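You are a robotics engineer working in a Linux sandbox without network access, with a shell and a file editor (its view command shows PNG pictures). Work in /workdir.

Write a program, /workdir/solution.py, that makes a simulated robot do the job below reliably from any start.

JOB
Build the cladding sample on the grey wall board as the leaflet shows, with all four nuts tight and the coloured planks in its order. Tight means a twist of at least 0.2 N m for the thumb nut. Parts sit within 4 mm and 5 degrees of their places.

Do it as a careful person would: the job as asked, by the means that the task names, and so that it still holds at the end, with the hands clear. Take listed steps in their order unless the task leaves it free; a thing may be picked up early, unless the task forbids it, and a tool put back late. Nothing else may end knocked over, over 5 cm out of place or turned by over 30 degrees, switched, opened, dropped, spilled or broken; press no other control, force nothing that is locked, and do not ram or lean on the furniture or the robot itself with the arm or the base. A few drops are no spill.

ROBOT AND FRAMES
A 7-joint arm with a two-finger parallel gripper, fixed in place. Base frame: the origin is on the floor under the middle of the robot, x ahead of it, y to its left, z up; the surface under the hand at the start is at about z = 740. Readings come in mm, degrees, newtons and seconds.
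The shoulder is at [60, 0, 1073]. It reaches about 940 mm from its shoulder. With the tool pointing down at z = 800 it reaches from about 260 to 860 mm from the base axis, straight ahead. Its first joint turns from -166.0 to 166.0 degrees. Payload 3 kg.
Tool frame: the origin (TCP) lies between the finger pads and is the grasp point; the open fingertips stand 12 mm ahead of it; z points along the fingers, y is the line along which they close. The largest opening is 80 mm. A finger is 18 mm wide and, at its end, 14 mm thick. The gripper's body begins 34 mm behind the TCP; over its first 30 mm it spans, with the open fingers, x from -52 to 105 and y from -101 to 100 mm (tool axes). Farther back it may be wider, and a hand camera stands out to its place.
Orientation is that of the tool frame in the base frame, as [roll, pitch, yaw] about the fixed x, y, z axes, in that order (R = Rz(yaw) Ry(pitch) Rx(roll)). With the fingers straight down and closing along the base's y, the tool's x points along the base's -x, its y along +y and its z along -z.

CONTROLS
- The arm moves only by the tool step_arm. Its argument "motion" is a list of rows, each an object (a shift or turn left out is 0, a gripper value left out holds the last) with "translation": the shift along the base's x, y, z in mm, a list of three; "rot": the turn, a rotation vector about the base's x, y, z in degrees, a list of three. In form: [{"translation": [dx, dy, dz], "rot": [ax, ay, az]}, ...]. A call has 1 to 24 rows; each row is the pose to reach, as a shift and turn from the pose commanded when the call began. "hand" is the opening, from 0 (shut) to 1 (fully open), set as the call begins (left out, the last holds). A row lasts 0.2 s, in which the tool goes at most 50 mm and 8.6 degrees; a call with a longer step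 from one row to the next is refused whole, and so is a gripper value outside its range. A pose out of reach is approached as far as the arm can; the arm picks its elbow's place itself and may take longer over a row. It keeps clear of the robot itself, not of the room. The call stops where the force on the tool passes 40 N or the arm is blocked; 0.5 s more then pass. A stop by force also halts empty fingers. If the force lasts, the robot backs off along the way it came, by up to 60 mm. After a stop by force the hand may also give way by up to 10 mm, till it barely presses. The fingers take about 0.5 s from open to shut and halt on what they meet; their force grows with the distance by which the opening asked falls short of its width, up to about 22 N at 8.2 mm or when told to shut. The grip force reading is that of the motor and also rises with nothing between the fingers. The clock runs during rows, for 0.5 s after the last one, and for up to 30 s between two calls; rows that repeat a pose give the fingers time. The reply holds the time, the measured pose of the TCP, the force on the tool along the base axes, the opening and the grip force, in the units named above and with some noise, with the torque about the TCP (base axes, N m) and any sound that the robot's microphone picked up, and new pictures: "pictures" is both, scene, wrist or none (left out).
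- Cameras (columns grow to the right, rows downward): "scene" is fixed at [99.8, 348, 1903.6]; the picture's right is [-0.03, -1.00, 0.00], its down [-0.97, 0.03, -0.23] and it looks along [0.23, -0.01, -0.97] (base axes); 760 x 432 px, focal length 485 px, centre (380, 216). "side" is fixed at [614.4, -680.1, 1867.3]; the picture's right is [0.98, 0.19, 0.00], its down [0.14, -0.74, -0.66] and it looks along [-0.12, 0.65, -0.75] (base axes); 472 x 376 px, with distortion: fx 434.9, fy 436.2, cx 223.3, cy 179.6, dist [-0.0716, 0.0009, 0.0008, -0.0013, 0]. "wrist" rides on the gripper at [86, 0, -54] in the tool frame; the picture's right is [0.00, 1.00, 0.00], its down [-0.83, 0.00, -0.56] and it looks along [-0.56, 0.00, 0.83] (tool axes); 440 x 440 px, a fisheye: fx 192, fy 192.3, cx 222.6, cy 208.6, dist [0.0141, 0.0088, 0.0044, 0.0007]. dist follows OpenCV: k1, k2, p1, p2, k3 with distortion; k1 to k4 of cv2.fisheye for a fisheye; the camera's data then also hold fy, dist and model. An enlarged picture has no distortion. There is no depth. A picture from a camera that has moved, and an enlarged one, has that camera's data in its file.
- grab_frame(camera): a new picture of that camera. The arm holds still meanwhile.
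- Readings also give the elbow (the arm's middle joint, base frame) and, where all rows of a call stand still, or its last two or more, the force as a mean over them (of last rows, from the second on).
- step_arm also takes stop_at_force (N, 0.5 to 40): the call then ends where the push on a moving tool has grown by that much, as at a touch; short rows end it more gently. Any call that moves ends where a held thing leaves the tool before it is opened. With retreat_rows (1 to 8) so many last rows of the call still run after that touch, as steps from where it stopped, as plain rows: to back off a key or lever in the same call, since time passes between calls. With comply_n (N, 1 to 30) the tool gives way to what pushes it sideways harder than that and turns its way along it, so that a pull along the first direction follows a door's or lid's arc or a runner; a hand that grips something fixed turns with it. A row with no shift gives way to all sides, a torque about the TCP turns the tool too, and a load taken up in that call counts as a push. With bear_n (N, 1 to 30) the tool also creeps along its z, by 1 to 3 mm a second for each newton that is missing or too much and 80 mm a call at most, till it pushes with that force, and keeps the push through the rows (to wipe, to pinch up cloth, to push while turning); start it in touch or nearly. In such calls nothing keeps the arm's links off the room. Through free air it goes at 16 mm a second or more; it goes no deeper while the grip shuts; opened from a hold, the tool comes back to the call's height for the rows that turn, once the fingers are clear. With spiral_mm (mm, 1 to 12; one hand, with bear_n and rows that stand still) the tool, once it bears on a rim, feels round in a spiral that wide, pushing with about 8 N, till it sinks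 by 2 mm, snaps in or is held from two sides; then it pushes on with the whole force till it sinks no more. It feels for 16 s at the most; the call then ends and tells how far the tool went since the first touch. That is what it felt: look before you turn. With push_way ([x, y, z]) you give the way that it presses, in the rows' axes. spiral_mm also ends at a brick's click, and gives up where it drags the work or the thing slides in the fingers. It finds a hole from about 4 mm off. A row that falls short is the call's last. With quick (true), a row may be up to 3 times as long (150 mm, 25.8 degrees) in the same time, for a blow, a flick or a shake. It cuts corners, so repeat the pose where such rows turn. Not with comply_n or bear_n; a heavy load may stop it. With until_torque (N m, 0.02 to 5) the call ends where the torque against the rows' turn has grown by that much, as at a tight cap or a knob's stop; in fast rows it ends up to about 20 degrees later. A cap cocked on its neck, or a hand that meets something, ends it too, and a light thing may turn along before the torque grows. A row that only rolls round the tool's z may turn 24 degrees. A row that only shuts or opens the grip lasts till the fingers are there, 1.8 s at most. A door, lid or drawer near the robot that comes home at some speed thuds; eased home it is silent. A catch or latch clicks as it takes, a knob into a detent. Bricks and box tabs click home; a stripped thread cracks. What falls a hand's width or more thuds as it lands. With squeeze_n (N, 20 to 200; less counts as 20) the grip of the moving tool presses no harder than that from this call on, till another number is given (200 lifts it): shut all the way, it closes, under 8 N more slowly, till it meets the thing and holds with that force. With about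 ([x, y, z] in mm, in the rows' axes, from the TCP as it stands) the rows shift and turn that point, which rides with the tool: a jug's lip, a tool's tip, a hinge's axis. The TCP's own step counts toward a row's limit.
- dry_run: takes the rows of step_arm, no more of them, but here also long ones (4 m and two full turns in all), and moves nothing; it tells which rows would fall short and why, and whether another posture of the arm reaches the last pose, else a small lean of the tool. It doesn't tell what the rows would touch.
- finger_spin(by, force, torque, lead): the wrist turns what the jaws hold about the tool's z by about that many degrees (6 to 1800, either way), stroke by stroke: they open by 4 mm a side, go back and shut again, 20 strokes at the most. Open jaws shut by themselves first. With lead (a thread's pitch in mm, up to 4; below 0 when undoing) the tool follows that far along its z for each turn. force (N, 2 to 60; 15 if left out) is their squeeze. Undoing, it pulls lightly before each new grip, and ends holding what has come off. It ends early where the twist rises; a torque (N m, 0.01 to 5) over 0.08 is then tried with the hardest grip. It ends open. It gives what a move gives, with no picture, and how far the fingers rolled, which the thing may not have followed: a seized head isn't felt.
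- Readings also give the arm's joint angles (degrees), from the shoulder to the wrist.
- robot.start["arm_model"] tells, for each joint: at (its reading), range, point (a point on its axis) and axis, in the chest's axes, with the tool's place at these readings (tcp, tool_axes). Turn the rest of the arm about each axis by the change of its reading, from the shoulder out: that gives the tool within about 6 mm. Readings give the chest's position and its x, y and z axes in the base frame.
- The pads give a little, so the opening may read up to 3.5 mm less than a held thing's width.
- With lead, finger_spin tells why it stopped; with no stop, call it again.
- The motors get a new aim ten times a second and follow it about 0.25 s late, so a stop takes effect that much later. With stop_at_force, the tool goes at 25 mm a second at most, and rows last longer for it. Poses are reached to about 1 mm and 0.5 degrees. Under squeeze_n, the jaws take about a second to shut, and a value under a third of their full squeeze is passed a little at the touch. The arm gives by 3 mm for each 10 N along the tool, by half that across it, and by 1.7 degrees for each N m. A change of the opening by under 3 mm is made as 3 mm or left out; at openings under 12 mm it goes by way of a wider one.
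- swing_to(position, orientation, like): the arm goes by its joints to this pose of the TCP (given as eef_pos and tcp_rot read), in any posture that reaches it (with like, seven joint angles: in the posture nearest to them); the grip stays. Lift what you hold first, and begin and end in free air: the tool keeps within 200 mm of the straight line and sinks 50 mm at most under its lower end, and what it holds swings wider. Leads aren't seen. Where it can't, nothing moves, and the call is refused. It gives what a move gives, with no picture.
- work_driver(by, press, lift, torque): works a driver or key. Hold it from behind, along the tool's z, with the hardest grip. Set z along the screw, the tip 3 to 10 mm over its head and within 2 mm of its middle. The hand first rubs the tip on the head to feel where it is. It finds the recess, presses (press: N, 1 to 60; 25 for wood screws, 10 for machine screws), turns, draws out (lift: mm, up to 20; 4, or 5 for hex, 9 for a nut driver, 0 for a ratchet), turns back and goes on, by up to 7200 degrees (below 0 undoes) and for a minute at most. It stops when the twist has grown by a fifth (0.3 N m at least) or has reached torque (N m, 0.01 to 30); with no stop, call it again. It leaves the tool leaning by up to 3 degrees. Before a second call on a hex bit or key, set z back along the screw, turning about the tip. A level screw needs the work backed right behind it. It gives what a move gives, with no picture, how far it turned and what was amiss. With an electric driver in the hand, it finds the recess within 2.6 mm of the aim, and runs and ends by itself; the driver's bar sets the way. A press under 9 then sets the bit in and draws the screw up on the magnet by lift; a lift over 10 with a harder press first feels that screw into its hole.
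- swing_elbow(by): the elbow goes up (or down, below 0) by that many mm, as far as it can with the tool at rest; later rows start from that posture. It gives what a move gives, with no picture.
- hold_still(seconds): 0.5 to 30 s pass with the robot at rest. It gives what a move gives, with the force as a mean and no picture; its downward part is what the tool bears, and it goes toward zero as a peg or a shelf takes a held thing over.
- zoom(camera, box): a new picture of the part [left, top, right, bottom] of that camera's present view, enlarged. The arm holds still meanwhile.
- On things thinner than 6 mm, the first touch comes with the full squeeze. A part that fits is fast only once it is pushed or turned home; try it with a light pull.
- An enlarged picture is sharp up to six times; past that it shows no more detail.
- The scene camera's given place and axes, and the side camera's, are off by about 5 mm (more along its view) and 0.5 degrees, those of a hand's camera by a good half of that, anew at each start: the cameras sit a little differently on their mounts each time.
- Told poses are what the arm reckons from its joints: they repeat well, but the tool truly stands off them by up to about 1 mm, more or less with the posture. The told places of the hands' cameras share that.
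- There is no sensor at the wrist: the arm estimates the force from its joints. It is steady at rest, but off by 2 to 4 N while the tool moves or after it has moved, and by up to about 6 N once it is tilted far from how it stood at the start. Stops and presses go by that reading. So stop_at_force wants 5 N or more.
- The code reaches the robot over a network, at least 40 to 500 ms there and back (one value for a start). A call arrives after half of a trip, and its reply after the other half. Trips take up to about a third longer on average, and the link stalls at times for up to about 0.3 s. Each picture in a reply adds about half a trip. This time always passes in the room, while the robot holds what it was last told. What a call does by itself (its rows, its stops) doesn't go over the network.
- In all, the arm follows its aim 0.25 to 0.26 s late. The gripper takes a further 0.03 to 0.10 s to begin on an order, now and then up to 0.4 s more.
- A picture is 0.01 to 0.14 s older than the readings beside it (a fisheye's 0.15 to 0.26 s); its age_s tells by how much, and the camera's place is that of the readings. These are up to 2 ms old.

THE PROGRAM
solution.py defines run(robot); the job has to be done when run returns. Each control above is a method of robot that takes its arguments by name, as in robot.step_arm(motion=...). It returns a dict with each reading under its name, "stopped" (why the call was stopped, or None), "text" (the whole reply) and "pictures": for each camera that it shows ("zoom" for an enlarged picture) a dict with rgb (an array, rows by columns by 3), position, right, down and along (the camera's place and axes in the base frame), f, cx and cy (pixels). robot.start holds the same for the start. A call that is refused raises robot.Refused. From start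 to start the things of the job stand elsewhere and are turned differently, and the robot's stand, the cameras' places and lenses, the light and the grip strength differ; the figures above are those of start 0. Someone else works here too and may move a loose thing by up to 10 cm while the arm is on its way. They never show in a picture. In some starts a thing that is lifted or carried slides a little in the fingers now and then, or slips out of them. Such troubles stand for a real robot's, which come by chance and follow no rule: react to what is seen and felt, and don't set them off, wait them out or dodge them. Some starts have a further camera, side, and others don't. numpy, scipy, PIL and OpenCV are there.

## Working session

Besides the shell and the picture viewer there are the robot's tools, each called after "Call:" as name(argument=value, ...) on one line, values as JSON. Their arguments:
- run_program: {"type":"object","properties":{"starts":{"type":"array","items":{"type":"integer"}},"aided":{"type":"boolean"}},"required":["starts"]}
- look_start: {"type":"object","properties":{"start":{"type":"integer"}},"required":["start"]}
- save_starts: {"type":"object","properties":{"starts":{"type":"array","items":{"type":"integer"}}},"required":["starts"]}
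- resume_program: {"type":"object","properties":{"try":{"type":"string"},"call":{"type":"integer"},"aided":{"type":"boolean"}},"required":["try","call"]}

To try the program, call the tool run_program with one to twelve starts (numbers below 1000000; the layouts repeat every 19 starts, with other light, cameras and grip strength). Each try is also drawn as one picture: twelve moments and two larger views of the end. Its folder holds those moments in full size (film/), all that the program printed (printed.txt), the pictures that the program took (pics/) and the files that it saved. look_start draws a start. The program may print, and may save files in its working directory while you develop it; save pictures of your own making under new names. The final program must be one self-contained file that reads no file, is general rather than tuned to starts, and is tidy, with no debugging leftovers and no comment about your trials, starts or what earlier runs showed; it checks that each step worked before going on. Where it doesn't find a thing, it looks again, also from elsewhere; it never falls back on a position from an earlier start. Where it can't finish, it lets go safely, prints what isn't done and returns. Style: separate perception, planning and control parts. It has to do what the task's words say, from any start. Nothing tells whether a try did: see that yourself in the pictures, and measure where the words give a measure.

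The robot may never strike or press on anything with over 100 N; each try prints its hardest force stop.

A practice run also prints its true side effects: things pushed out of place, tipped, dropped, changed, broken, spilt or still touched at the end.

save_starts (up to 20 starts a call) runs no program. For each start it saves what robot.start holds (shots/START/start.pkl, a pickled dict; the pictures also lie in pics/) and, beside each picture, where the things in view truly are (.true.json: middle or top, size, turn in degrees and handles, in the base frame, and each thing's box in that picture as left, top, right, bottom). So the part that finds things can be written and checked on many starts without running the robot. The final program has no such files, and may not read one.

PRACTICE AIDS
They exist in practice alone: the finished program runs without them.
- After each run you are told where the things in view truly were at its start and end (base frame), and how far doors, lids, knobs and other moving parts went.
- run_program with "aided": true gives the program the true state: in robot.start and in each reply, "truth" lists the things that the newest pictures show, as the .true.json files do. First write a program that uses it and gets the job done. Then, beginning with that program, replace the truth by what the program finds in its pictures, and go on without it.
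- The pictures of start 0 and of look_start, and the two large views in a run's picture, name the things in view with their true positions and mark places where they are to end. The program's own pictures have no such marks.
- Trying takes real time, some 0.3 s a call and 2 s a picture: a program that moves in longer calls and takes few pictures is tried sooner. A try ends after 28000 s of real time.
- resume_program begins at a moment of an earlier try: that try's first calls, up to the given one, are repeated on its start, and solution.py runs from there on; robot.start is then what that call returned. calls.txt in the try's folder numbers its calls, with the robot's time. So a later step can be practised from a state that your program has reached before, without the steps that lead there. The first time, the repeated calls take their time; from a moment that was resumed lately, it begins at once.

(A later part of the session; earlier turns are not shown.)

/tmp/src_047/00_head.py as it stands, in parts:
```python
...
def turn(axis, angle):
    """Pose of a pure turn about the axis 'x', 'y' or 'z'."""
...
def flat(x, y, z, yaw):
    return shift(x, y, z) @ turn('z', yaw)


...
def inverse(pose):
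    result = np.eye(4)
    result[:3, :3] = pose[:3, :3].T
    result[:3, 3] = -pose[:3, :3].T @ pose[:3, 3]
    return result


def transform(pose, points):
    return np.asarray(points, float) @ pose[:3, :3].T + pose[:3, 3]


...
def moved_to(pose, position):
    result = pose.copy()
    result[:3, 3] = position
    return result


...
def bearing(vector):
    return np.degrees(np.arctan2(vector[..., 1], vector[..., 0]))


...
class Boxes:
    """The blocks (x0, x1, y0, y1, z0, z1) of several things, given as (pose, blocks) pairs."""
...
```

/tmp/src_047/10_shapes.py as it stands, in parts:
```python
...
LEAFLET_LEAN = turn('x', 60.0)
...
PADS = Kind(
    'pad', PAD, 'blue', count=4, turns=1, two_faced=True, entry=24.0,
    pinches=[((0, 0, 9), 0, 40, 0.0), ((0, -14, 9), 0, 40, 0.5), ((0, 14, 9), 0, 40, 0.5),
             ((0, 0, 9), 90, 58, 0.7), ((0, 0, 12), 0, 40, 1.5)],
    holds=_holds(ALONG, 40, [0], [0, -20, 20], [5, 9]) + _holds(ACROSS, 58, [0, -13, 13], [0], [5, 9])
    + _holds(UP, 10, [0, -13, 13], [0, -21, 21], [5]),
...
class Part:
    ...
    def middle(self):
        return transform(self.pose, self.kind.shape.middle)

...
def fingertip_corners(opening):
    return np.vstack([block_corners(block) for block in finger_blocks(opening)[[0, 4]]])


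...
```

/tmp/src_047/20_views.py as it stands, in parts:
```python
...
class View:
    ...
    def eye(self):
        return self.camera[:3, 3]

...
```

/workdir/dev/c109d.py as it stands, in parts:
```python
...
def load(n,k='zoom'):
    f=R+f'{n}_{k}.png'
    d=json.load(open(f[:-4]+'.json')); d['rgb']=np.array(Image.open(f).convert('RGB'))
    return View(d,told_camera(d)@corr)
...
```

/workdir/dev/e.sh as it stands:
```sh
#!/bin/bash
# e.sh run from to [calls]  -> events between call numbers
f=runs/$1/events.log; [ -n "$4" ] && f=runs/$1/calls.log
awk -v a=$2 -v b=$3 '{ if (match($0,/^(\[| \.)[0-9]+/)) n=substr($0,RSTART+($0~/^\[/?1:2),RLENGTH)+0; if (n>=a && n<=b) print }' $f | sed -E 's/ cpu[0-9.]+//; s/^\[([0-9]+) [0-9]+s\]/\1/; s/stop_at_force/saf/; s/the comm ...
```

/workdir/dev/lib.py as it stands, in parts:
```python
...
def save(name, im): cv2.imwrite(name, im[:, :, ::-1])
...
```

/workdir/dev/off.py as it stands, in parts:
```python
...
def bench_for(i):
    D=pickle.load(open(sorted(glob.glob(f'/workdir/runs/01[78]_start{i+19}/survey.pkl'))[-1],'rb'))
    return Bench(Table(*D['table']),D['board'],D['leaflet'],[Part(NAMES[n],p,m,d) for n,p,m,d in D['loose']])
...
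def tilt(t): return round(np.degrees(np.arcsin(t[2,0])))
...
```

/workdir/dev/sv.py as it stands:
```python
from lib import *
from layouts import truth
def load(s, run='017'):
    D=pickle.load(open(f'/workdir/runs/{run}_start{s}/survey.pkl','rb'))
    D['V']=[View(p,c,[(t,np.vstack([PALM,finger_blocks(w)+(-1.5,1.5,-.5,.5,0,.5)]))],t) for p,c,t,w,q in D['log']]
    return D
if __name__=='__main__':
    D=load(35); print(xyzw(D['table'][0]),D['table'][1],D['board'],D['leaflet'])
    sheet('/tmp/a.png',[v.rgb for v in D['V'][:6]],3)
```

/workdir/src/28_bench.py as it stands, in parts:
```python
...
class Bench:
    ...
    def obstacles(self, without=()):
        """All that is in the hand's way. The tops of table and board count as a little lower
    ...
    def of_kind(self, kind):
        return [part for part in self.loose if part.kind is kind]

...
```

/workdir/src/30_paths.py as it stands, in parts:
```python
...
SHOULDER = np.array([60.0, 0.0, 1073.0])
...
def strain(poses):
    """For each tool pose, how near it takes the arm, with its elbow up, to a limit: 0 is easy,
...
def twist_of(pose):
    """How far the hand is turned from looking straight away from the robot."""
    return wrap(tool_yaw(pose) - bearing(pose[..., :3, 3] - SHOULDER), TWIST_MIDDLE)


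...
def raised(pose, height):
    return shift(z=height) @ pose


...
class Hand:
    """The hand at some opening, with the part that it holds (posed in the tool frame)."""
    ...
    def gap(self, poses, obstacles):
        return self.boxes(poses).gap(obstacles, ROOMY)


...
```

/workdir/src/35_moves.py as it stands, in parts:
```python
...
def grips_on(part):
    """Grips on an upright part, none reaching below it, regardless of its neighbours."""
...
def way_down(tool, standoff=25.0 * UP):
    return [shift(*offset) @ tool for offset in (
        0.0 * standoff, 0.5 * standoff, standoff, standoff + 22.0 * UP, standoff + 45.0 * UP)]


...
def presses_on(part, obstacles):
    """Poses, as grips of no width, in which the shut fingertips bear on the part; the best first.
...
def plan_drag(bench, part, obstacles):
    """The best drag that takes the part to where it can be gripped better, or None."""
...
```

View /tmp/zs.png

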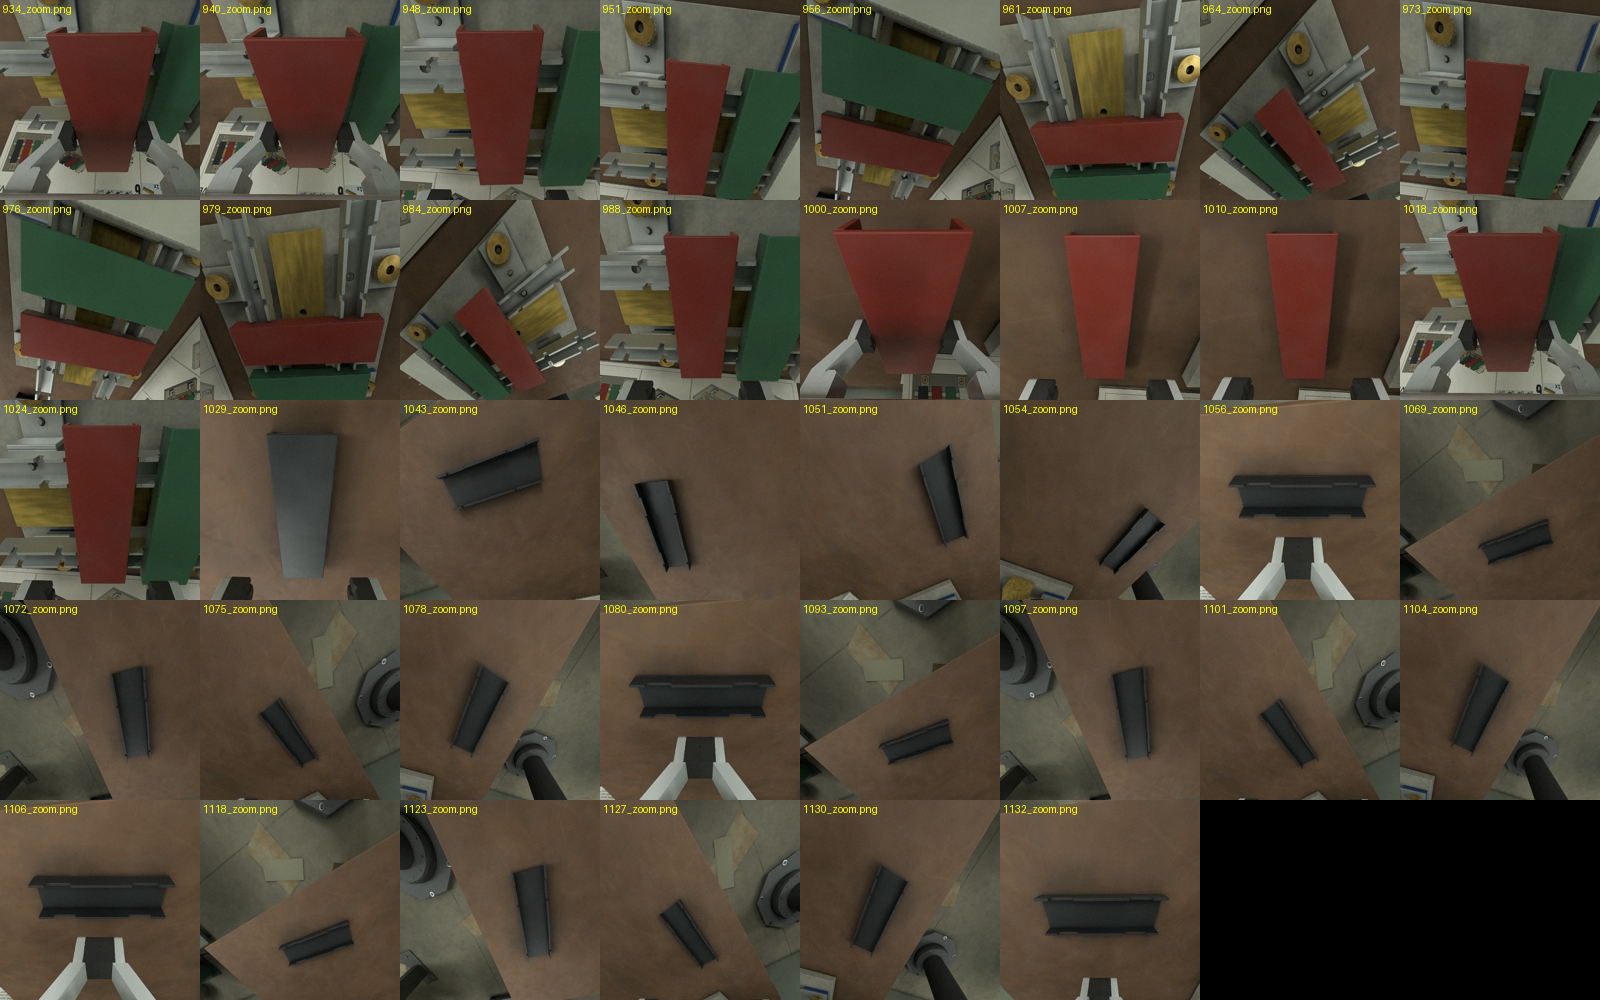

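```bash
cd /workdir; grep -E "FOUND .*plank" runs/*/events.log | sed 's/runs.//; s/.events.log//' | cut -c1-130 | tail -40; grep -n "PLANK\b\|plank" src/10_shapes.py | head; cat dev/off.py | head -50
```

```text
033_start58:[1668 3162s] FOUND red plank m0.75 mid[648.0 290.9 752.7] up[-0.2 0.1 -10.0] stands False cpu6.7
033_start58:[1682 3185s] FOUND red plank m0.77 mid[648.3 290.5 753.6] up[-0.1 -0.4 -10.0] stands False cpu6.8
033_start58:[1717 3250s] FOUND red plank m0.78 mid[648.6 287.3 752.0] up[0.1 1.7 -9.8] stands False cpu6.6
033_start58:[1731 3273s] FOUND red plank m0.77 mid[647.5 288.6 753.1] up[-0.1 -0.2 -10.0] stands False cpu6.6
033_start58:[1756 3320s] FOUND red plank m0.75 mid[648.3 288.7 751.5] up[-0.3 -0.1 -10.0] stands False cpu6.6
033_start58:[1770 3342s] FOUND red plank m0.79 mid[648.5 287.4 749.1] up[-0.1 0.1 -10.0] stands False cpu6.7
033_start58:[1807 3409s] FOUND red plank m0.78 mid[647.6 290.4 753.8] up[0.0 -0.1 -10.0] stands False cpu6.6
033_start58:[1821 3432s] FOUND red plank m0.76 mid[648.4 289.1 751.3] up[0.1 1.7 -9.9] stands False cpu6.6
033_start58:[1857 3498s] FOUND red plank m0.75 mid[647.3 290.8 752.6] up[-0.1 -0.1 -10.0] stands False cpu6.4
033_start58:[1871 3521s] FOUND red plank m0.79 mid[648.7 289.3 749.2] up[0.0 0.1 -10.0] stands False cpu6.9
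033_start58:[1906 3585s] FOUND red plank m0.76 mid[647.3 289.8 752.8] up[0.1 -0.0 -10.0] stands False cpu6.3
033_start58:[1920 3608s] FOUND red plank m0.74 mid[647.5 289.9 752.5] up[0.0 -0.1 -10.0] stands False cpu5.8
033_start58:[1955 3673s] FOUND red plank m0.76 mid[650.9 293.0 753.9] up[-0.0 0.4 -10.0] stands False cpu6.3
033_start58:[1969 3695s] FOUND red plank m0.72 mid[650.0 293.6 751.7] up[-0.1 -0.0 -10.0] stands False cpu6.4
033_start58:[1992 3740s] FOUND red plank m0.78 mid[651.8 292.2 751.3] up[0.1 1.7 -9.9] stands False cpu6.6
033_start58:[2006 3762s] FOUND red plank m0.78 mid[651.6 292.0 751.5] up[0.1 1.7 -9.9] stands False cpu6.8
033_start59:[1140 2126s] FOUND white plank m0.92 mid[418.1 431.6 844.0] up[0.0 0.0 10.0] stands False cpu6.3
033_start59:[1211 2238s] FOUND red plank m0.97 mid[808.4 304.2 750.0] up[0.0 0.0 10.0] stands True cpu6.6
033_start59:[1290 2353s] FOUND red plank m0.60 mid[498.2 367.1 830.3] up[0.0 0.0 10.0] stands False cpu5.1
033_start59:[1302 2369s] FOUND red plank m0.59 mid[498.2 367.0 830.1] up[0.0 0.0 10.0] stands False cpu5.0
033_start59:[1324 2402s] FOUND red plank m-0.76 mid[786.9 436.8 766.1] up[-9.0 1.6 4.1] stands False cpu5.4
033_start59:[1343 2430s] FOUND red plank m0.37 mid[1157.8 220.4 748.2] up[-0.4 0.2 10.0] stands False cpu5.1
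033_start59:[1366 2468s] FOUND red plank m-0.14 mid[1117.2 175.7 794.5] up[10.0 0.7 -0.0] stands False cpu5.3
033_start59:[1384 2492s] FOUND red plank m0.58 mid[498.7 367.2 829.6] up[0.0 0.0 10.0] stands False cpu5.6
033_start59:[1399 2512s] FOUND red plank m0.58 mid[498.5 367.5 830.4] up[0.0 0.0 10.0] stands False cpu5.2
033_start59:[1413 2530s] FOUND red plank m0.61 mid[498.1 366.9 830.0] up[0.0 0.0 10.0] stands False cpu5.2
033_start59:[1426 2547s] FOUND red plank m0.58 mid[498.1 367.0 830.2] up[0.0 0.0 10.0] stands False cpu5.5
033_start59:[1438 2564s] FOUND red plank m0.59 mid[498.6 367.5 829.6] up[0.0 0.0 10.0] stands False cpu5.0
033_start59:[1451 2581s] FOUND red plank m0.60 mid[498.1 367.1 830.3] up[0.0 0.0 10.0] stands False cpu5.6
033_start59:[1464 2599s] FOUND red plank m0.66 mid[498.0 367.3 830.3] up[0.0 0.0 10.0] stands False cpu5.9
033_start59:[1478 2618s] FOUND red plank m0.62 mid[498.1 367.1 830.0] up[0.0 0.0 10.0] stands False cpu5.6
034_start62:[1017 1848s] FOUND green plank m0.97 mid[571.7 216.9 843.2] up[0.0 -0.0 10.0] stands False cpu4.8
034_start64:[1238 2321s] FOUND green plank m0.91 mid[690.7 91.5 750.0] up[0.0 -0.0 10.0] stands True cpu4.7
034_start65:[868 1896s] FOUND green plank m0.97 mid[561.1 144.8 764.0] up[-0.0 10.0 0.0] stands False cpu5.2
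034_start65:[903 1969s] FOUND green plank m0.98 mid[497.6 133.1 764.0] up[0.0 10.0 -0.0] stands False cpu4.7
034_start65:[927 2024s] FOUND green plank m0.99 mid[489.0 121.8 750.0] up[0.0 -0.0 10.0] stands True cpu4.7
034_start69:[803 1530s] FOUND green plank m0.90 mid[535.0 61.2 750.0] up[0.0 0.0 10.0] stands True cpu5.0
034_start72:[808 1360s] FOUND green plank m0.91 mid[579.2 137.4 762.4] up[1.6 0.4 -9.9] stands False cpu4.6
043_start88:[785 1402s] FOUND green plank m0.92 mid[534.4 61.4 750.0] up[-0.0 -0.0 10.0] stands True cpu5.2
048_start73:[984 1672s] FOUND red plank m0.98 mid[771.9 174.6 750.0] up[0.0 0.0 10.0] stands True cpu4.9
206:PLANK = Shape(
289:    f'{paint} plank', PLANK, paint, entry=14.0,
from sv import *
import glob
NAMES={k.name:k for k in KIT}
def kind_of(n):
    return {'thermal pad':PADS,'wall bracket':BRACKETS,'insulation slab':SLABS,'carrier rail':RAILS}.get(n) or NAMES.get(n)
def bench_for(i):
    D=pickle.load(open(sorted(glob.glob(f'/workdir/runs/01[78]_start{i+19}/survey.pkl'))[-1],'rb'))
    return Bench(Table(*D['table']),D['board'],D['leaflet'],[Part(NAMES[n],p,m,d) for n,p,m,d in D['loose']])
def seats_for(kind,b):
    if kind is PADS: S=[flat(i*90,j*89,0,0 if j>0 else 180) for i,j in CORNERS]
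    elif kind is BRACKETS: S=[flat(i*90,j*75.5,10,0 if j>0 else 180) for i,j in CORNERS]
    elif kind is NUTS: S=[flat(i*90,j*98,24,0) for i,j in CORNERS]
    elif kind is SLABS: S=[np.eye(4)]
    elif kind is RAILS: S=[shift(0,j*45,50) for j in (1,-1)]
    else: S=[flat(PLANK_PLACES[PLANKS.index(kind)],0,60,90)]
    return [s for s in S if not any(p.kind is kind and distance(p.pose,s)<20 for p in b.fitted)]
def tilt(t): return round(np.degrees(np.arcsin(t[2,0])))
def sim(i):
    b=bench_for(i); tool=tool_pose((*b.hub[:2],950),45); out=[]; T0=time.time()
    for kind in [PADS,BRACKETS,NUTS,SLABS,RAILS,*PLANKS]:
        n=0
        while b.of_kind(kind) and n<10:
            n+=1; t0=time.time(); m=plan_move(b,kind,seats_for(kind,b),tool); dt=time.time()-t0
            if m is None:
                out.append('NO-%s(r%s)'%(kind.name,[int(np.linalg.norm((p.middle-SHOULDER)[:2])) for p in b.of_kind(kind)])); b.loose=[p for p in b.loose if p.kind is not kind]; break
            ob=b.obstacles(); hand=Hand(m.grip.width+2*m.grip.play); hov=clear_above(m.grip.tool,hand,ob,70)
            r1=plan_route(tool,hov,hand,ob,b.hub)
            if isinstance(m,Drag):
                m.part.pose=shift(*m.slide)@m.part.pose; tool=raised(shift(*m.slide)@m.grip.tool,70)
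                out.append('DRAG-%s:%.1f/t%.0f/tw%.0f/s%.2f/L%.0f%s(%.0fs)'%(m.part.kind.name[:3],m.cost,np.degrees(np.arccos(-m.grip.tool[2,2])),twist_of(m.grip.tool),strain([m.grip.tool])[0],np.linalg.norm(m.slide),' R1!' if r1 is None else '',dt)); continue
            b.loose.remove(m.part); ob=b.obstacles(); held=Part(m.part.kind,m.grip.held); hand=Hand(m.grip.width,held)
            goal=m.target@inverse(held.pose); a=clear_above(m.grip.tool,hand,ob,40); g=clear_above(goal,hand,ob,50)
            r2=plan_route(a,g,hand,ob,b.hub); tool=raised(goal,70)
            if m.seat is None: b.loose.append(Part(m.part.kind,m.target))
            else: b.fitted.append(Part(kind,shift(z=-10*(kind is NUTS))@inverse(b.board)@m.target))
            if m.cost>3.5 or m.seat is None or r1 is None or r2 is None or dt>2:
                out.append('%s%s:%.1f/t%d/p%.1f%s%s%s'%('>' if m.seat is None else '',m.part.kind.name[:3]+'PIN'*(m.grip.width==6),m.cost,tilt(m.grip.tool),m.grip.play,' R1!' if r1 is None else '',' R2!' if r2 is None else '','(%.0fs)'%dt if dt>2 else ''))
    print(i,'%.0fs'%(time.time()-T0),' '.join(out),flush=True)
if __name__=='__main__':
    for i in (map(int,sys.argv[1:]) if sys.argv[1:] else range(19)): sim(i)
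```

```bash
cd /workdir; sed -n 204,214p src/10_shapes.py; sed -n 286,295p src/10_shapes.py; grep -n "^LEAFLET" -A4 src/10_shapes.py | head -20; grep -E "FOUND .*(plank|rail)" runs/0{3[4-9],4[0-9]}*/events.log | grep -E "up\[[^]]* -(9|10)\.[0-9]\]" | sed 's/runs.//; s/.events.log//' | cut -c1-130 | head; echo; dev/e.sh 034_start65 868 905 calls | grep -v swing | cut -c1-170 | head -24; cat > /tmp/t111.py <<'E'
import sys; sys.path.insert(0,'dev')
from off import *
b=bench_for(16)
pads=b.of_kind(PADS); p=min(pads,key=lambda p:np.linalg.norm(p.middle[:2]-(434,656)))
b.loose=[q for q in b.loose if q.kind is not PADS or q is p]
p.pose=flat(505,714,740,112)
ob=b.obstacles(without=[p])
print('r',np.linalg.norm((p.middle-SHOULDER)[:2]),'in leaflet',transform(inverse(b.leaflet@inverse(LEAFLET_LEAN)),p.middle),'table',transform(inverse(b.table.pose),p.middle),b.table.half)
print('gap',Boxes([(raised(p.pose,5),PADS.shape.hull)]).gap(ob))
gs=grips_on(p); print(len(gs),[(g.width,tilt(g.tool),round(float(Hand(g.width+4).gap(way_down(g.tool),ob)),1)) for g in gs])
print('presses',len(presses_on(p,ob)),'free of obstacles',len(presses_on(p,Boxes([(np.eye(4),[(0,1,0,1,0,1)])]))))
for pr,pt in presses_on(p,Boxes([(np.eye(4),[(0,1,0,1,0,1)])])):
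    print(round(pr.cost,1),round(float(np.degrees(np.arccos(-pr.tool[2,2])))),round(float(twist_of(pr.tool))),round(float(strain([pr.tool])[0]),2),round(float(Hand(0.).gap(way_down(pr.tool),ob)),1),end=' | ')
print(plan_drag(b,p,ob))
E
python3 /tmp/t111.py
```

```text
    bores=[(i * 90, 0, 4, 0, 3) for i in (-1, 1)],
    hull=[(-140, 140, -11, 11, 0, 24)])
PLANK = Shape(
    blocks=[(-75, 75, -24, 24, 17, 20)]
    + [(-75, 75, y, y + 3, 4, 17) for y in (-24, 21)]
    + [(x0, x1, y, y + 3, 0, 4) for y in (-24, 21) for x0, x1 in _notched(150, (45,), 26)],
    hull=[(-75, 75, -24, 24, 0, 20)])

# The leaflet's frame lies under the middle of its lower edge, with y up the leaning sheet.
LEAFLET = Shape(blocks=[(-213, 213, 0, 305, -2, 0)], hull=[(-216, 216, -3, 310, -260, 2)],
                spacing=4.0)
    holds=_holds(ACROSS, 22, [0, -33, 33, -66, 66, -100, 100], [0], [10, 16])
    + _holds(UP, 24, [0, -33, 33, -66, 66, -100, 100], [-3, 3], [12]))
PLANKS = [Kind(
    f'{paint} plank', PLANK, paint, entry=14.0,
    pinches=_pinches_along((0, 20, 45, 62), 17, 48),
    holds=_holds(ACROSS, 48, [0, -25, 25, -62, 62], [0], [8, 15])
    + _holds(UP, 20, [0, -20, 20, -66, 66], [-15, 15], [10]),
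    presses=list(itertools.product((-50, -25, 0, 25, 50), (-8, 0, 8), (20,))))
    for paint in ('white', 'green', 'red', 'black')]
KIT = [SLABS, *PLANKS, RAILS, BRACKETS, PADS, NUTS]
213:LEAFLET = Shape(blocks=[(-213, 213, 0, 305, -2, 0)], hull=[(-216, 216, -3, 310, -260, 2)],
214-                spacing=4.0)
215:LEAFLET_LEAN = turn('x', 60.0)
216-DRAWING_MIDDLE, DRAWING_HALF = np.array([153.0, 67.0, 0.0]), np.array([45.5, 38.0, 0.0])
217-
218-
219-@dataclass(eq=False)
034_start72:[808 1360s] FOUND green plank m0.91 mid[579.2 137.4 762.4] up[1.6 0.4 -9.9] stands False cpu4.6

868 round at 537.1 222.5 740.0
868 FOUND green plank m0.97 mid[561.1 144.8 764.0] up[-0.0 10.0 0.0] stands False
868 take_in missing []
868 take_in missing []
868 ADVANCE green plank
868 rescue roll0 lay incl0 roll0 up[-0.0 10.0 0.0]
868 plan green plank table c1.4 tilt-0 tw7 s0.00 w20 p5.0 at 565.0 135.6 764.0 -156.6 491.5 125.7 764.0 143.4
 .869  20 {'hand': 0.38} p[561.1, 144.7, 856.8] w30.0 g0 F[3.0, 1.1, -0.5] T0.05 q[30, 17, -13, 133, 8, 31, -12]  
870 rescue roll0 lay incl0 roll0 up[-0.0 10.0 0.0]
870 plan green plank table c1.4 tilt-0 tw7 s0.00 w20 p5.0 at 565.4 135.7 764.0 -156.9 491.5 125.7 764.0 143.1
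 .871  2 {'hand': 0.38} p[561.1, 144.8, 856.8] w30.0 g0 F[3.0, 1.2, -0.5] T0.06 q[30, 17, -13, 133, 8, 31, -12]  
 .872  11 {'saf': 10.0} p[561.9, 145.1, 810.9] w30.0 g0 F[2.0, 0.8, 1.0] T-0.07 q[28, 23, -11, 132, 10, 25, -14]  
 .873  6 {'saf': 10.0} p[561.1, 144.1, 784.3] w30.0 g0 F[2.8, 1.0, 2.2] T-0.19 q[29, 27, -11, 132, 14, 22, -16]  
873 feel False off[-0.5 -0.8 0.7] w30.0
 .874  3 {'hand': 0.0} p[561.0, 144.2, 784.3] w19.3 g41 F[2.5, 0.7, 1.7] T-0.14 q[29, 27, -11, 132, 14, 22, -16]  
 .875  2  p[561.1, 144.3, 787.0] w19.3 g41 F[3.5, 0.5, -2.3] T-0.21 q[29, 27, -11, 132, 14, 22, -16]  
 .876  1 {'saf': 10.0} p[561.1, 144.2, 787.0] w19.3 g41 F[3.5, 0.5, -2.3] T-0.21 q[29, 27, -11, 132, 14, 22, -16]  
876 feel False off[-0.4 -0.5 0.3] w19.3
 .877  3 {'saf': 20.0} p[561.2, 144.0, 798.8] w19.3 g40 F[3.9, -0.3, -2.2] T-0.13 q[29, 25, -12, 132, 13, 23, -16]  
877 feel False off[-0.3 -0.7 0.1] w19.3
 .878  2  p[560.8, 144.8, 811.3] w19.3 g41 F[3.3, 0.2, -1.8] T-0.07 q[30, 23, -12, 133, 12, 25, -15]  
 .879  9  p[497.5, 133.3, 808.4] w19.3 g41 F[2.0, 1.4, -2.6] T-0.27 q[44, 18, -24, 144, 20, 20, 39]  
882 inhand green plank d[-0.9 -0.2 1.0 0.0 0.1 0.0] sup0.86 n251
 .883  2  p[498.0, 133.8, 805.2] w19.3 g41 F[0.7, 0.1, -2.5] T-0.19 q[18, 17, -1, 145, 0, 18, 54]  
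r 841.3209851180463 in leaflet [-256.81   80.13    5.  ] table [-264.44  169.96    5.  ] [561.46 345.98]
gap 5.020688133573117
15 [(40, -23, -35.7), (40, -32, -30.1), (40, 24, -51.8), (40, 33, -46.1), (40, -32, -41.3), (40, 33, -51.6), (40, 42, -45.3), (40, -23, -28.8), (40, -32, -24.6), (40, 24, -46.3), (40, 33, -40.6), (40, -23, -35.7), (40, -32, -30.1), (40, 24, -51.8), (40, 33, -46.1)]
presses 0 free of obstacles 25
1.1 22 0 0.13 -52.0 | 1.2 30 0 0.17 -62.3 | 1.2 22 0 0.29 -57.4 | 1.3 30 -1 0.0 -52.8 | 1.3 37 0 0.01 -59.0 | 1.3 30 0 0.0 -50.4 | 1.3 30 0 0.27 -64.7 | 1.3 30 -1 0.08 -55.1 | 1.3 37 0 0.0 -56.6 | 1.4 37 0 0.11 -61.3 | 1.4 30 0 0.0 -45.0 | 1.4 30 -1 0.04 -52.5 | 1.4 22 -1 0.39 -59.8 | 1.4 22 20 0.29 -81.6 | 1.4 22 159 0.29 -35.4 | 1.4 22 -21 0.29 -30.0 | 1.5 37 -1 0.0 -47.0 | 1.5 37 -1 0.0 -49.4 | 1.5 37 0 0.0 -44.6 | 1.6 30 0 0.37 -66.7 | 1.6 37 0 0.0 -39.3 | 1.6 37 -1 0.0 -46.8 | 1.6 30 160 0.34 -41.3 | 1.6 30 -20 0.34 -38.4 | 1.6 37 1 0.21 -68.5 | None
```

```bash
cd /workdir; grep -n "presses=" src/10_shapes.py; grep -n "^HAND_BODY\|^PALM" -A4 src/10_shapes.py; cat >> /tmp/t111.py <<'E'
print()
tips=fingertip_corners(0.0); away=bearing(p.middle-SHOULDER); R=[]
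for t,aside,roll in itertools.product((0,12,22,30,37,45,52),(-90,-70,-45,-25,0,25,45,70,90),range(0,360,15)):
    axes=turn('z',away+aside)@turn('y',180.-t)@turn('z',roll-aside); c=transform(axes,tips); low=c[c[:,2]<c[:,2].min()+1].mean(0)
    for pt in transform(p.pose,np.reshape(p.kind.presses,(-1,3))):
        R.append((t,aside,roll,moved_to(axes,pt-low)))
L=strain([r[3] for r in R]); out=[]
for r,l in zip(R,L):
    if l<=1.15: out.append((round(float(Hand(0.).gap(way_down(r[3])[::2],ob)),1),r[0],r[1],r[2],round(float(l),2),round(float(twist_of(r[3])))))
print(sorted(out,reverse=True)[:30])
E
time python3 /tmp/t111.py | tail -1
```

```text
261:    presses=[*itertools.product((-7, 0, 7), (-15, 0, 15), (10,)),
271:    presses=list(itertools.product((-7, 0, 7), (12, 22, 32), (4,))))
276:    presses=[(0, 0, 17)])
282:    presses=list(itertools.product((-85, -25, 25, 85), (-13, 0, 13), (40,))))
293:    presses=list(itertools.product((-50, -25, 0, 25, 50), (-8, 0, 8), (20,))))
358:PALM = np.array([(-22, 22, -102, 102, -42, -34), (-32, 32, -103, 103, -100, -42)], float)
359:HAND_BODY = np.vstack([PALM, (-58, 108, -60, 60, -110, -41), (-60, 60, -60, 60, -290, -100)])
360-
[(3.4, 52, -70, 105, 0.98, 113), (2.5, 52, -70, 105, 1.11, 113), (-3.1, 52, -70, 90, 1.08, 122), (-3.1, 52, -70, 90, 0.98, 123), (-3.1, 52, -70, 90, 0.84, 123), (-3.4, 45, -45, 105, 1.15, 156), (-5.3, 30, -45, 345, 0.86, -73), (-5.9, 45, -70, 90, 1.14, 123), (-6.4, 45, -70, 75, 1.13, 136), (-7.0, 22, -45, 0, 1.09, -89), (-7.7, 45, -45, 105, 1.14, 157), (-8.0, 45, -70, 60, 1.11, 150), (-8.0, 45, -70, 60, 0.98, 150), (-8.2, 37, -45, 315, 0.63, -46), (-8.8, 52, -70, 75, 1.15, 133), (-8.8, 52, -70, 75, 1.05, 133), (-8.8, 52, -70, 75, 0.92, 133), (-9.4, 37, -45, 330, 0.84, -58), (-9.4, 37, -45, 330, 0.75, -58),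 (-9.4, 37, -45, 330, 0.75, -59), (-9.7, 37, -45, 330, 0.76, -58), (-9.7, 37, -70, 240, 0.99, -26), (-9.7, 37, -70, 60, 0.99, 154), (-9.8, 37, -70, 255, 1.14, -41), (-9.8, 30, -45, 330, 0.9, -60), (-10.1, 37, -25, 30, 1.14, -75), (-10.1, 37, -45, 345, 1.13, -71), (-10.1, 37, -70, 270, 1.15, -55), (-10.1, 37, -70, 270, 1.06, -54), (-10.1, 37, -70, 270, 0.96, -54)]
real	0m3.712s
user	0m3.852s
sys	0m0.056s
```

```bash
cd /workdir; cat > /tmp/chk.py <<'E'
import numpy as np
D={
110:((444,365,-43),[(439,492,-43),(571,369,-43),(450,238,137),(318,361,137)],[(327,371,137),(429,481,-44),(459,249,138),(561,359,-43)],(445,365,137),[(475,399,137),(414,333,137)],[(370,433,-133),(419,389,47),(468,344,-133),(517,299,47)]),
112:((462,440,-51),[(474,566,-51),(336,454,129),(588,427,-51),(450,314,129)],[(347,462,129),(463,557,-51),(577,418,-51),(461,322,129)],(462,441,129),[(427,412,-51),(496,469,129)],[(399,518,-141),(441,467,39),(482,416,39),(524,364,39)]),
114:((453,370,-45),[(453,496,-45),(579,369,-45),(453,243,135),(326,372,135)],[(569,359,-45),(336,381,135),(462,253,134),(443,487,-46)],(453,370,-45),[(420,338,-45),(484,402,135)],[(382,441,-135),(429,395,45),(474,347,-135),(521,299,45)]),
115:((460,443,-52),[(475,569,-52),(585,427,-52),(335,460,128),(444,318,127)],[(574,417,-53),(455,326,127),(345,468,128),(465,560,-52)],(460,443,128),[(495,471,128),(424,416,128)],[(398,523,-142),(439,470,37),(479,418,38),(520,365,37)]),
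116:((474,388,-43),[(348,385,137),(469,515,-43),(600,392,-43),(479,262,137)],[(357,395,137),(591,382,-43),(460,506,-43),(488,272,137)],(474,389,137),[(444,356,-43),(505,422,137)],[(402,458,-133),(450,413,47),(498,368,-133),(547,321,-132)]),
117:((439,435,-42),[(565,442,-42),(313,428,138),(447,309,138),(431,561,-42)],[(557,431,-42),(457,319,138),(422,551,-42),(322,438,138)],(439,435,-41),[(469,469,138),(409,401,138)],[(364,501,-132),(414,458,48),(462,413,-132),(512,369,49)]),
118:((435,406,-43),[(429,533,-43),(309,402,137),(562,411,-42),(441,280,137)],[(318,412,137),(420,523,-43),(450,289,138),(553,401,-42)],(435,407,-42),[(405,373,137),(465,440,138)],[(361,474,-132),(410,430,48),(459,385,-132),(507,339,-132)]),
119:((572,264,-44),[(698,266,-44),(568,391,-44),(445,262,136),(576,137,136)],[(454,272,136),(689,256,-44),(559,381,-44),(585,148,138)],(572,264,-44),[(540,232,-43),(602,297,136)],[(499,334,-134),(546,288,46),(594,242,-134),(643,196,-134)]),
120:((435,343,-43),[(439,217,137),(562,346,-44),(309,340,137),(431,470,-43)],[(422,459,-44),(318,350,137),(449,227,137),(553,336,-44)],(435,343,-43),[(404,311,137),(466,376,137)],[(363,412,-133),(411,367,47),(458,321,-133),(507,276,48)]),
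121:((470,420,-46),[(468,293,134),(343,422,134),(596,417,-46),(471,546,-46)],[(353,433,134),(461,537,-46),(586,407,-46),(478,302,134)],(469,419,134),[(437,388,-46),(502,451,-46)],[(400,491,44),(445,444,44),(492,397,-136),(538,349,45)]),
}
for s,(b,pads,br,slab,rails,planks) in D.items():
    a=np.radians(b[2]); R=np.array([[np.cos(a),np.sin(a)],[-np.sin(a),np.cos(a)]]); e=[];t=[]
    def go(p,want,turn=0,ab=True):
        q=R@(np.array(p[:2])-b[:2]); q=np.abs(q) if ab else q
        e.append(np.linalg.norm(q-want)); t.append(abs((p[2]-b[2]-turn+90)%180-90))
    for p in pads: go(p,(90,89))
    for p in br: go(p,(90,75.5))
    go(slab,(0,0))
    for p in rails: go(p,(0,45))
    for p,x in zip(planks,(-99,-33,33,99)): go(p,(x,0),90,False)
    print(s,'worst %.1f mm, %d deg'%(max(e),max(t)))
E
python3 /tmp/chk.py; grep -n "PLANK_PLACES =" src/*.py; python3 - <<'E'
from PIL import Image, ImageDraw
S=[110,112,114,115,116,117,118,119,120,121]
W=Image.new('RGB',(4*480,3*300))
for i,s in enumerate(S):
    im=Image.open(f'/workdir/runs/050_start{s}/film.png').convert('RGB').crop((960,400,1280,600)).resize((480,300),Image.LANCZOS)
    ImageDraw.Draw(im).text((400,4),str(s),fill=(255,255,0)); W.paste(im,(i%4*480,i//4*300))
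W.save('/tmp/ends.png')
E
ls runs/050_start112/film | tail -4; cat runs/050_start1{10,12,14,15,16,17,18,19,20,21}/printed.txt | wc -c
```

```text
110 worst 1.7 mm, 1 deg
112 worst 1.8 mm, 0 deg
114 worst 2.4 mm, 1 deg
115 worst 2.2 mm, 1 deg
116 worst 2.5 mm, 1 deg
117 worst 1.7 mm, 1 deg
118 worst 1.7 mm, 1 deg
119 worst 2.5 mm, 2 deg
120 worst 1.5 mm, 1 deg
121 worst 2.1 mm, 1 deg
src/10_shapes.py:175:PLANK_PLACES = (-99.0, -33.0, 33.0, 99.0)
08_1004s.png
09_1240s.png
10_1525s.png
11_1792s.png
0
```

View /tmp/ends.png

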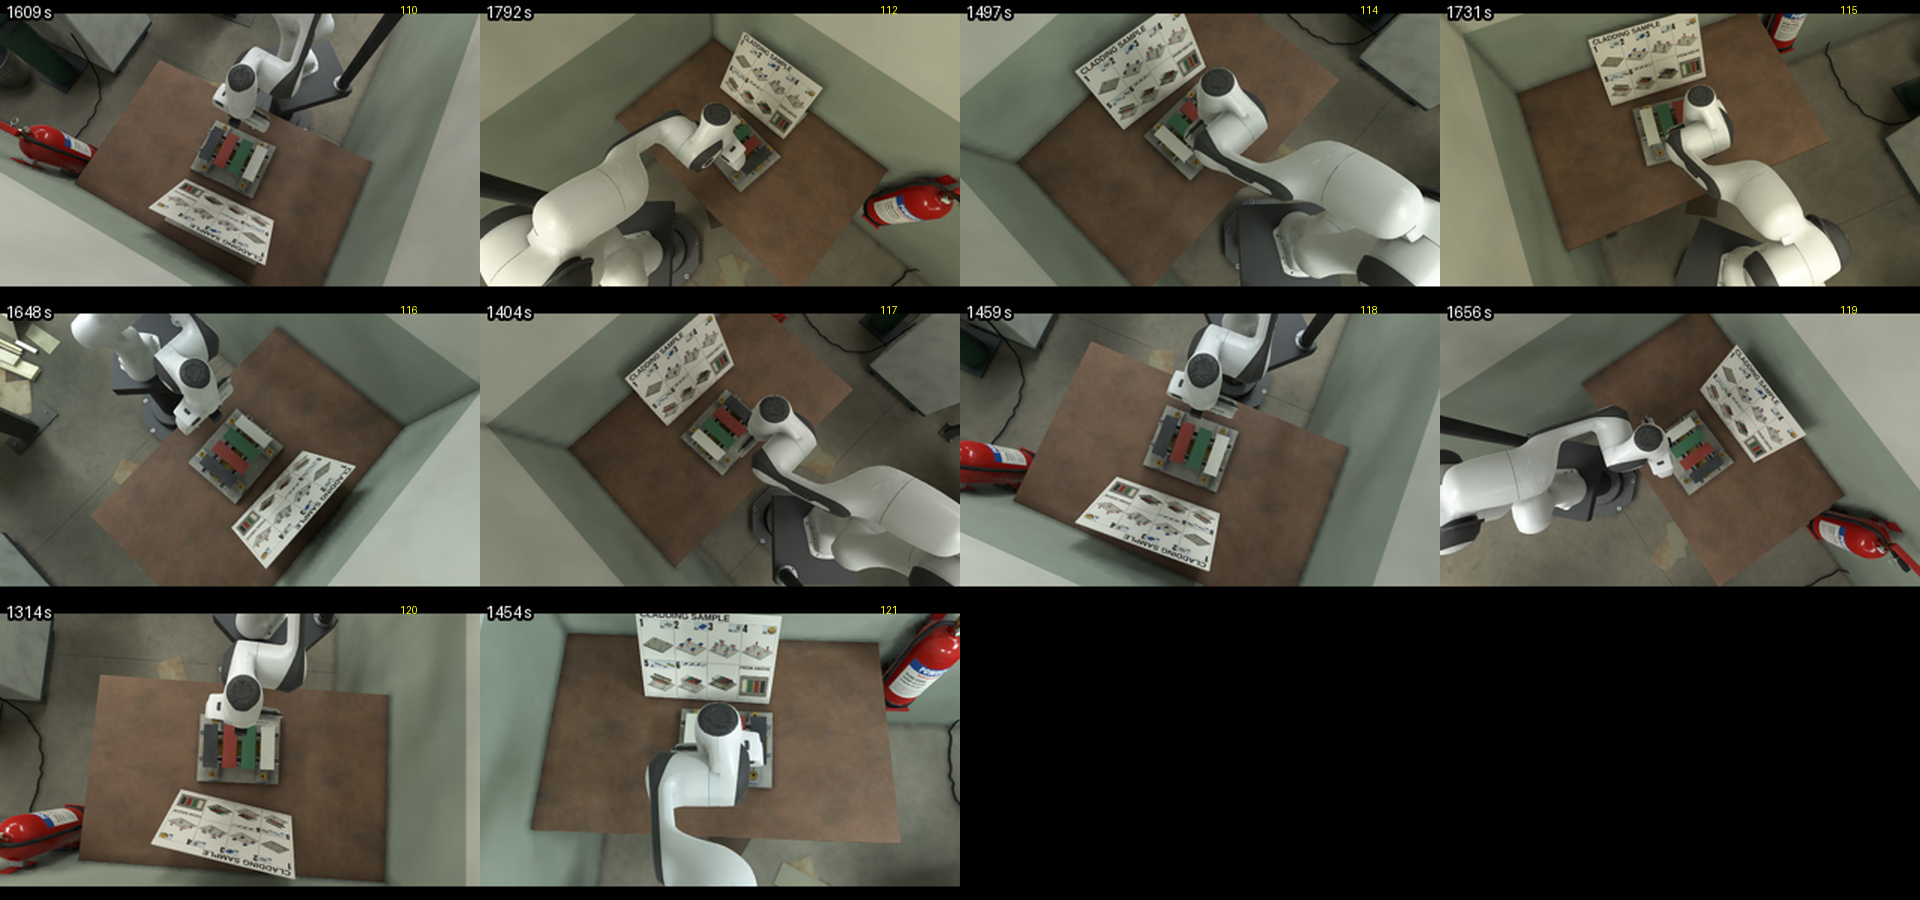

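```bash
cd /workdir; cmp solution.py dev/solution_050.py && echo same; grep -nE "open\(|pickle|truth|print\(|start[0-9]|TODO|debug|trial" solution.py; grep -n "^import\|^from" solution.py; python3 - <<'E'
import glob,re,json
import numpy as np
from PIL import Image, ImageDraw
num=lambda f:int(re.findall(r'/(\d+)_[a-z]+\.',f)[0])
tiles=[]
for s in [110,112,113,114,115,116,117,118,119,120,121]:
    fs=sorted(glob.glob(f'runs/050_start{s}/pics/*_wrist.json')+glob.glob(f'runs/050_start{s}/pics/*_zoom.json'),key=num)
    z=[json.load(open(f))['position'][2] for f in fs]
    ev=[]
    for i in range(25,len(fs)-3):
        if 'wrist' in fs[i] and z[i]>1080 and abs(z[i+1]-985)<4 and 'zoom' in fs[i+2]: ev.append(i)
    print(s,len(ev),[num(fs[i]) for i in ev][:8])
    for i in ev[:5]:
        im=Image.open(fs[i+2][:-5]+'.png').convert('RGB').resize((300,300)); ImageDraw.Draw(im).text((3,3),f'{s} {num(fs[i])}',fill=(255,255,0)); tiles.append(im)
W=Image.new('RGB',(1800,300*((len(tiles)+5)//6)))
for i,t in enumerate(tiles): W.paste(t,(i%6*300,i//6*300))
W.save('/tmp/ev.png')
E
```

```text
same
2929:        print(f'The job is not done: {reason}. Not fitted: {left or "nothing"}.')
2983:    def _on_trial(self, part):
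3003:        with self._on_trial(part):
3020:        with self._on_trial(driver.nut):
3038:            with self._on_trial(part):
6:import contextlib
7:import copy
8:import functools
9:import itertools
10:from collections import Counter, namedtuple
11:from dataclasses import dataclass, field, replace
12:from functools import cached_property
14:import cv2
15:import numpy as np
16:from scipy import ndimage
17:from scipy.optimize import least_squares
18:from scipy.spatial import ConvexHull
19:from scipy.spatial.transform import Rotation
110 6 [131, 176, 681, 723, 892, 937]
112 1 [905]
113 22 [909, 970, 1040, 1065, 1090, 1115, 1142, 1169]
114 0 []
115 4 [261, 314, 350, 386]
116 0 []
117 0 []
118 0 []
119 1 [858]
120 0 []
121 0 []
```

View /tmp/ev.png

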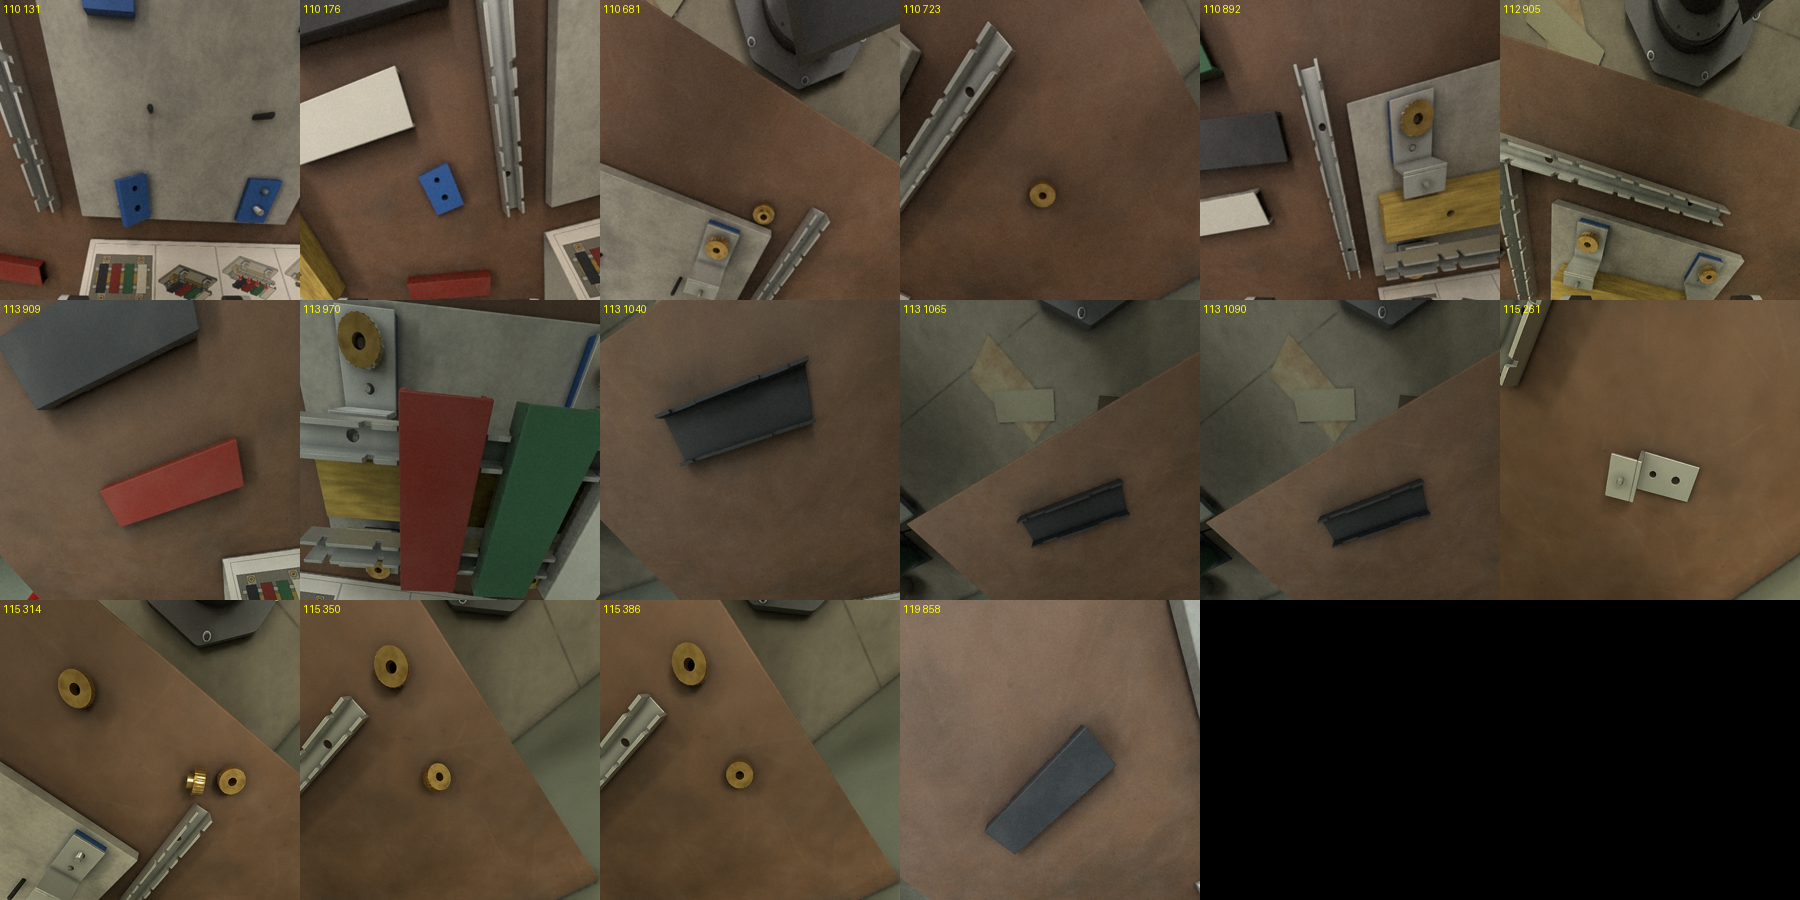

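```bash
cd /workdir && cmp solution.py dev/solution_050.py && echo identical && python3 -c "import ast;ast.parse(open('solution.py').read());print('parses')" && wc -l solution.py && grep -nE "open\(|truth|pickle|imwrite|np\.load|imread" solution.py | head
```

```text
identical
parses
3072 solution.py
```

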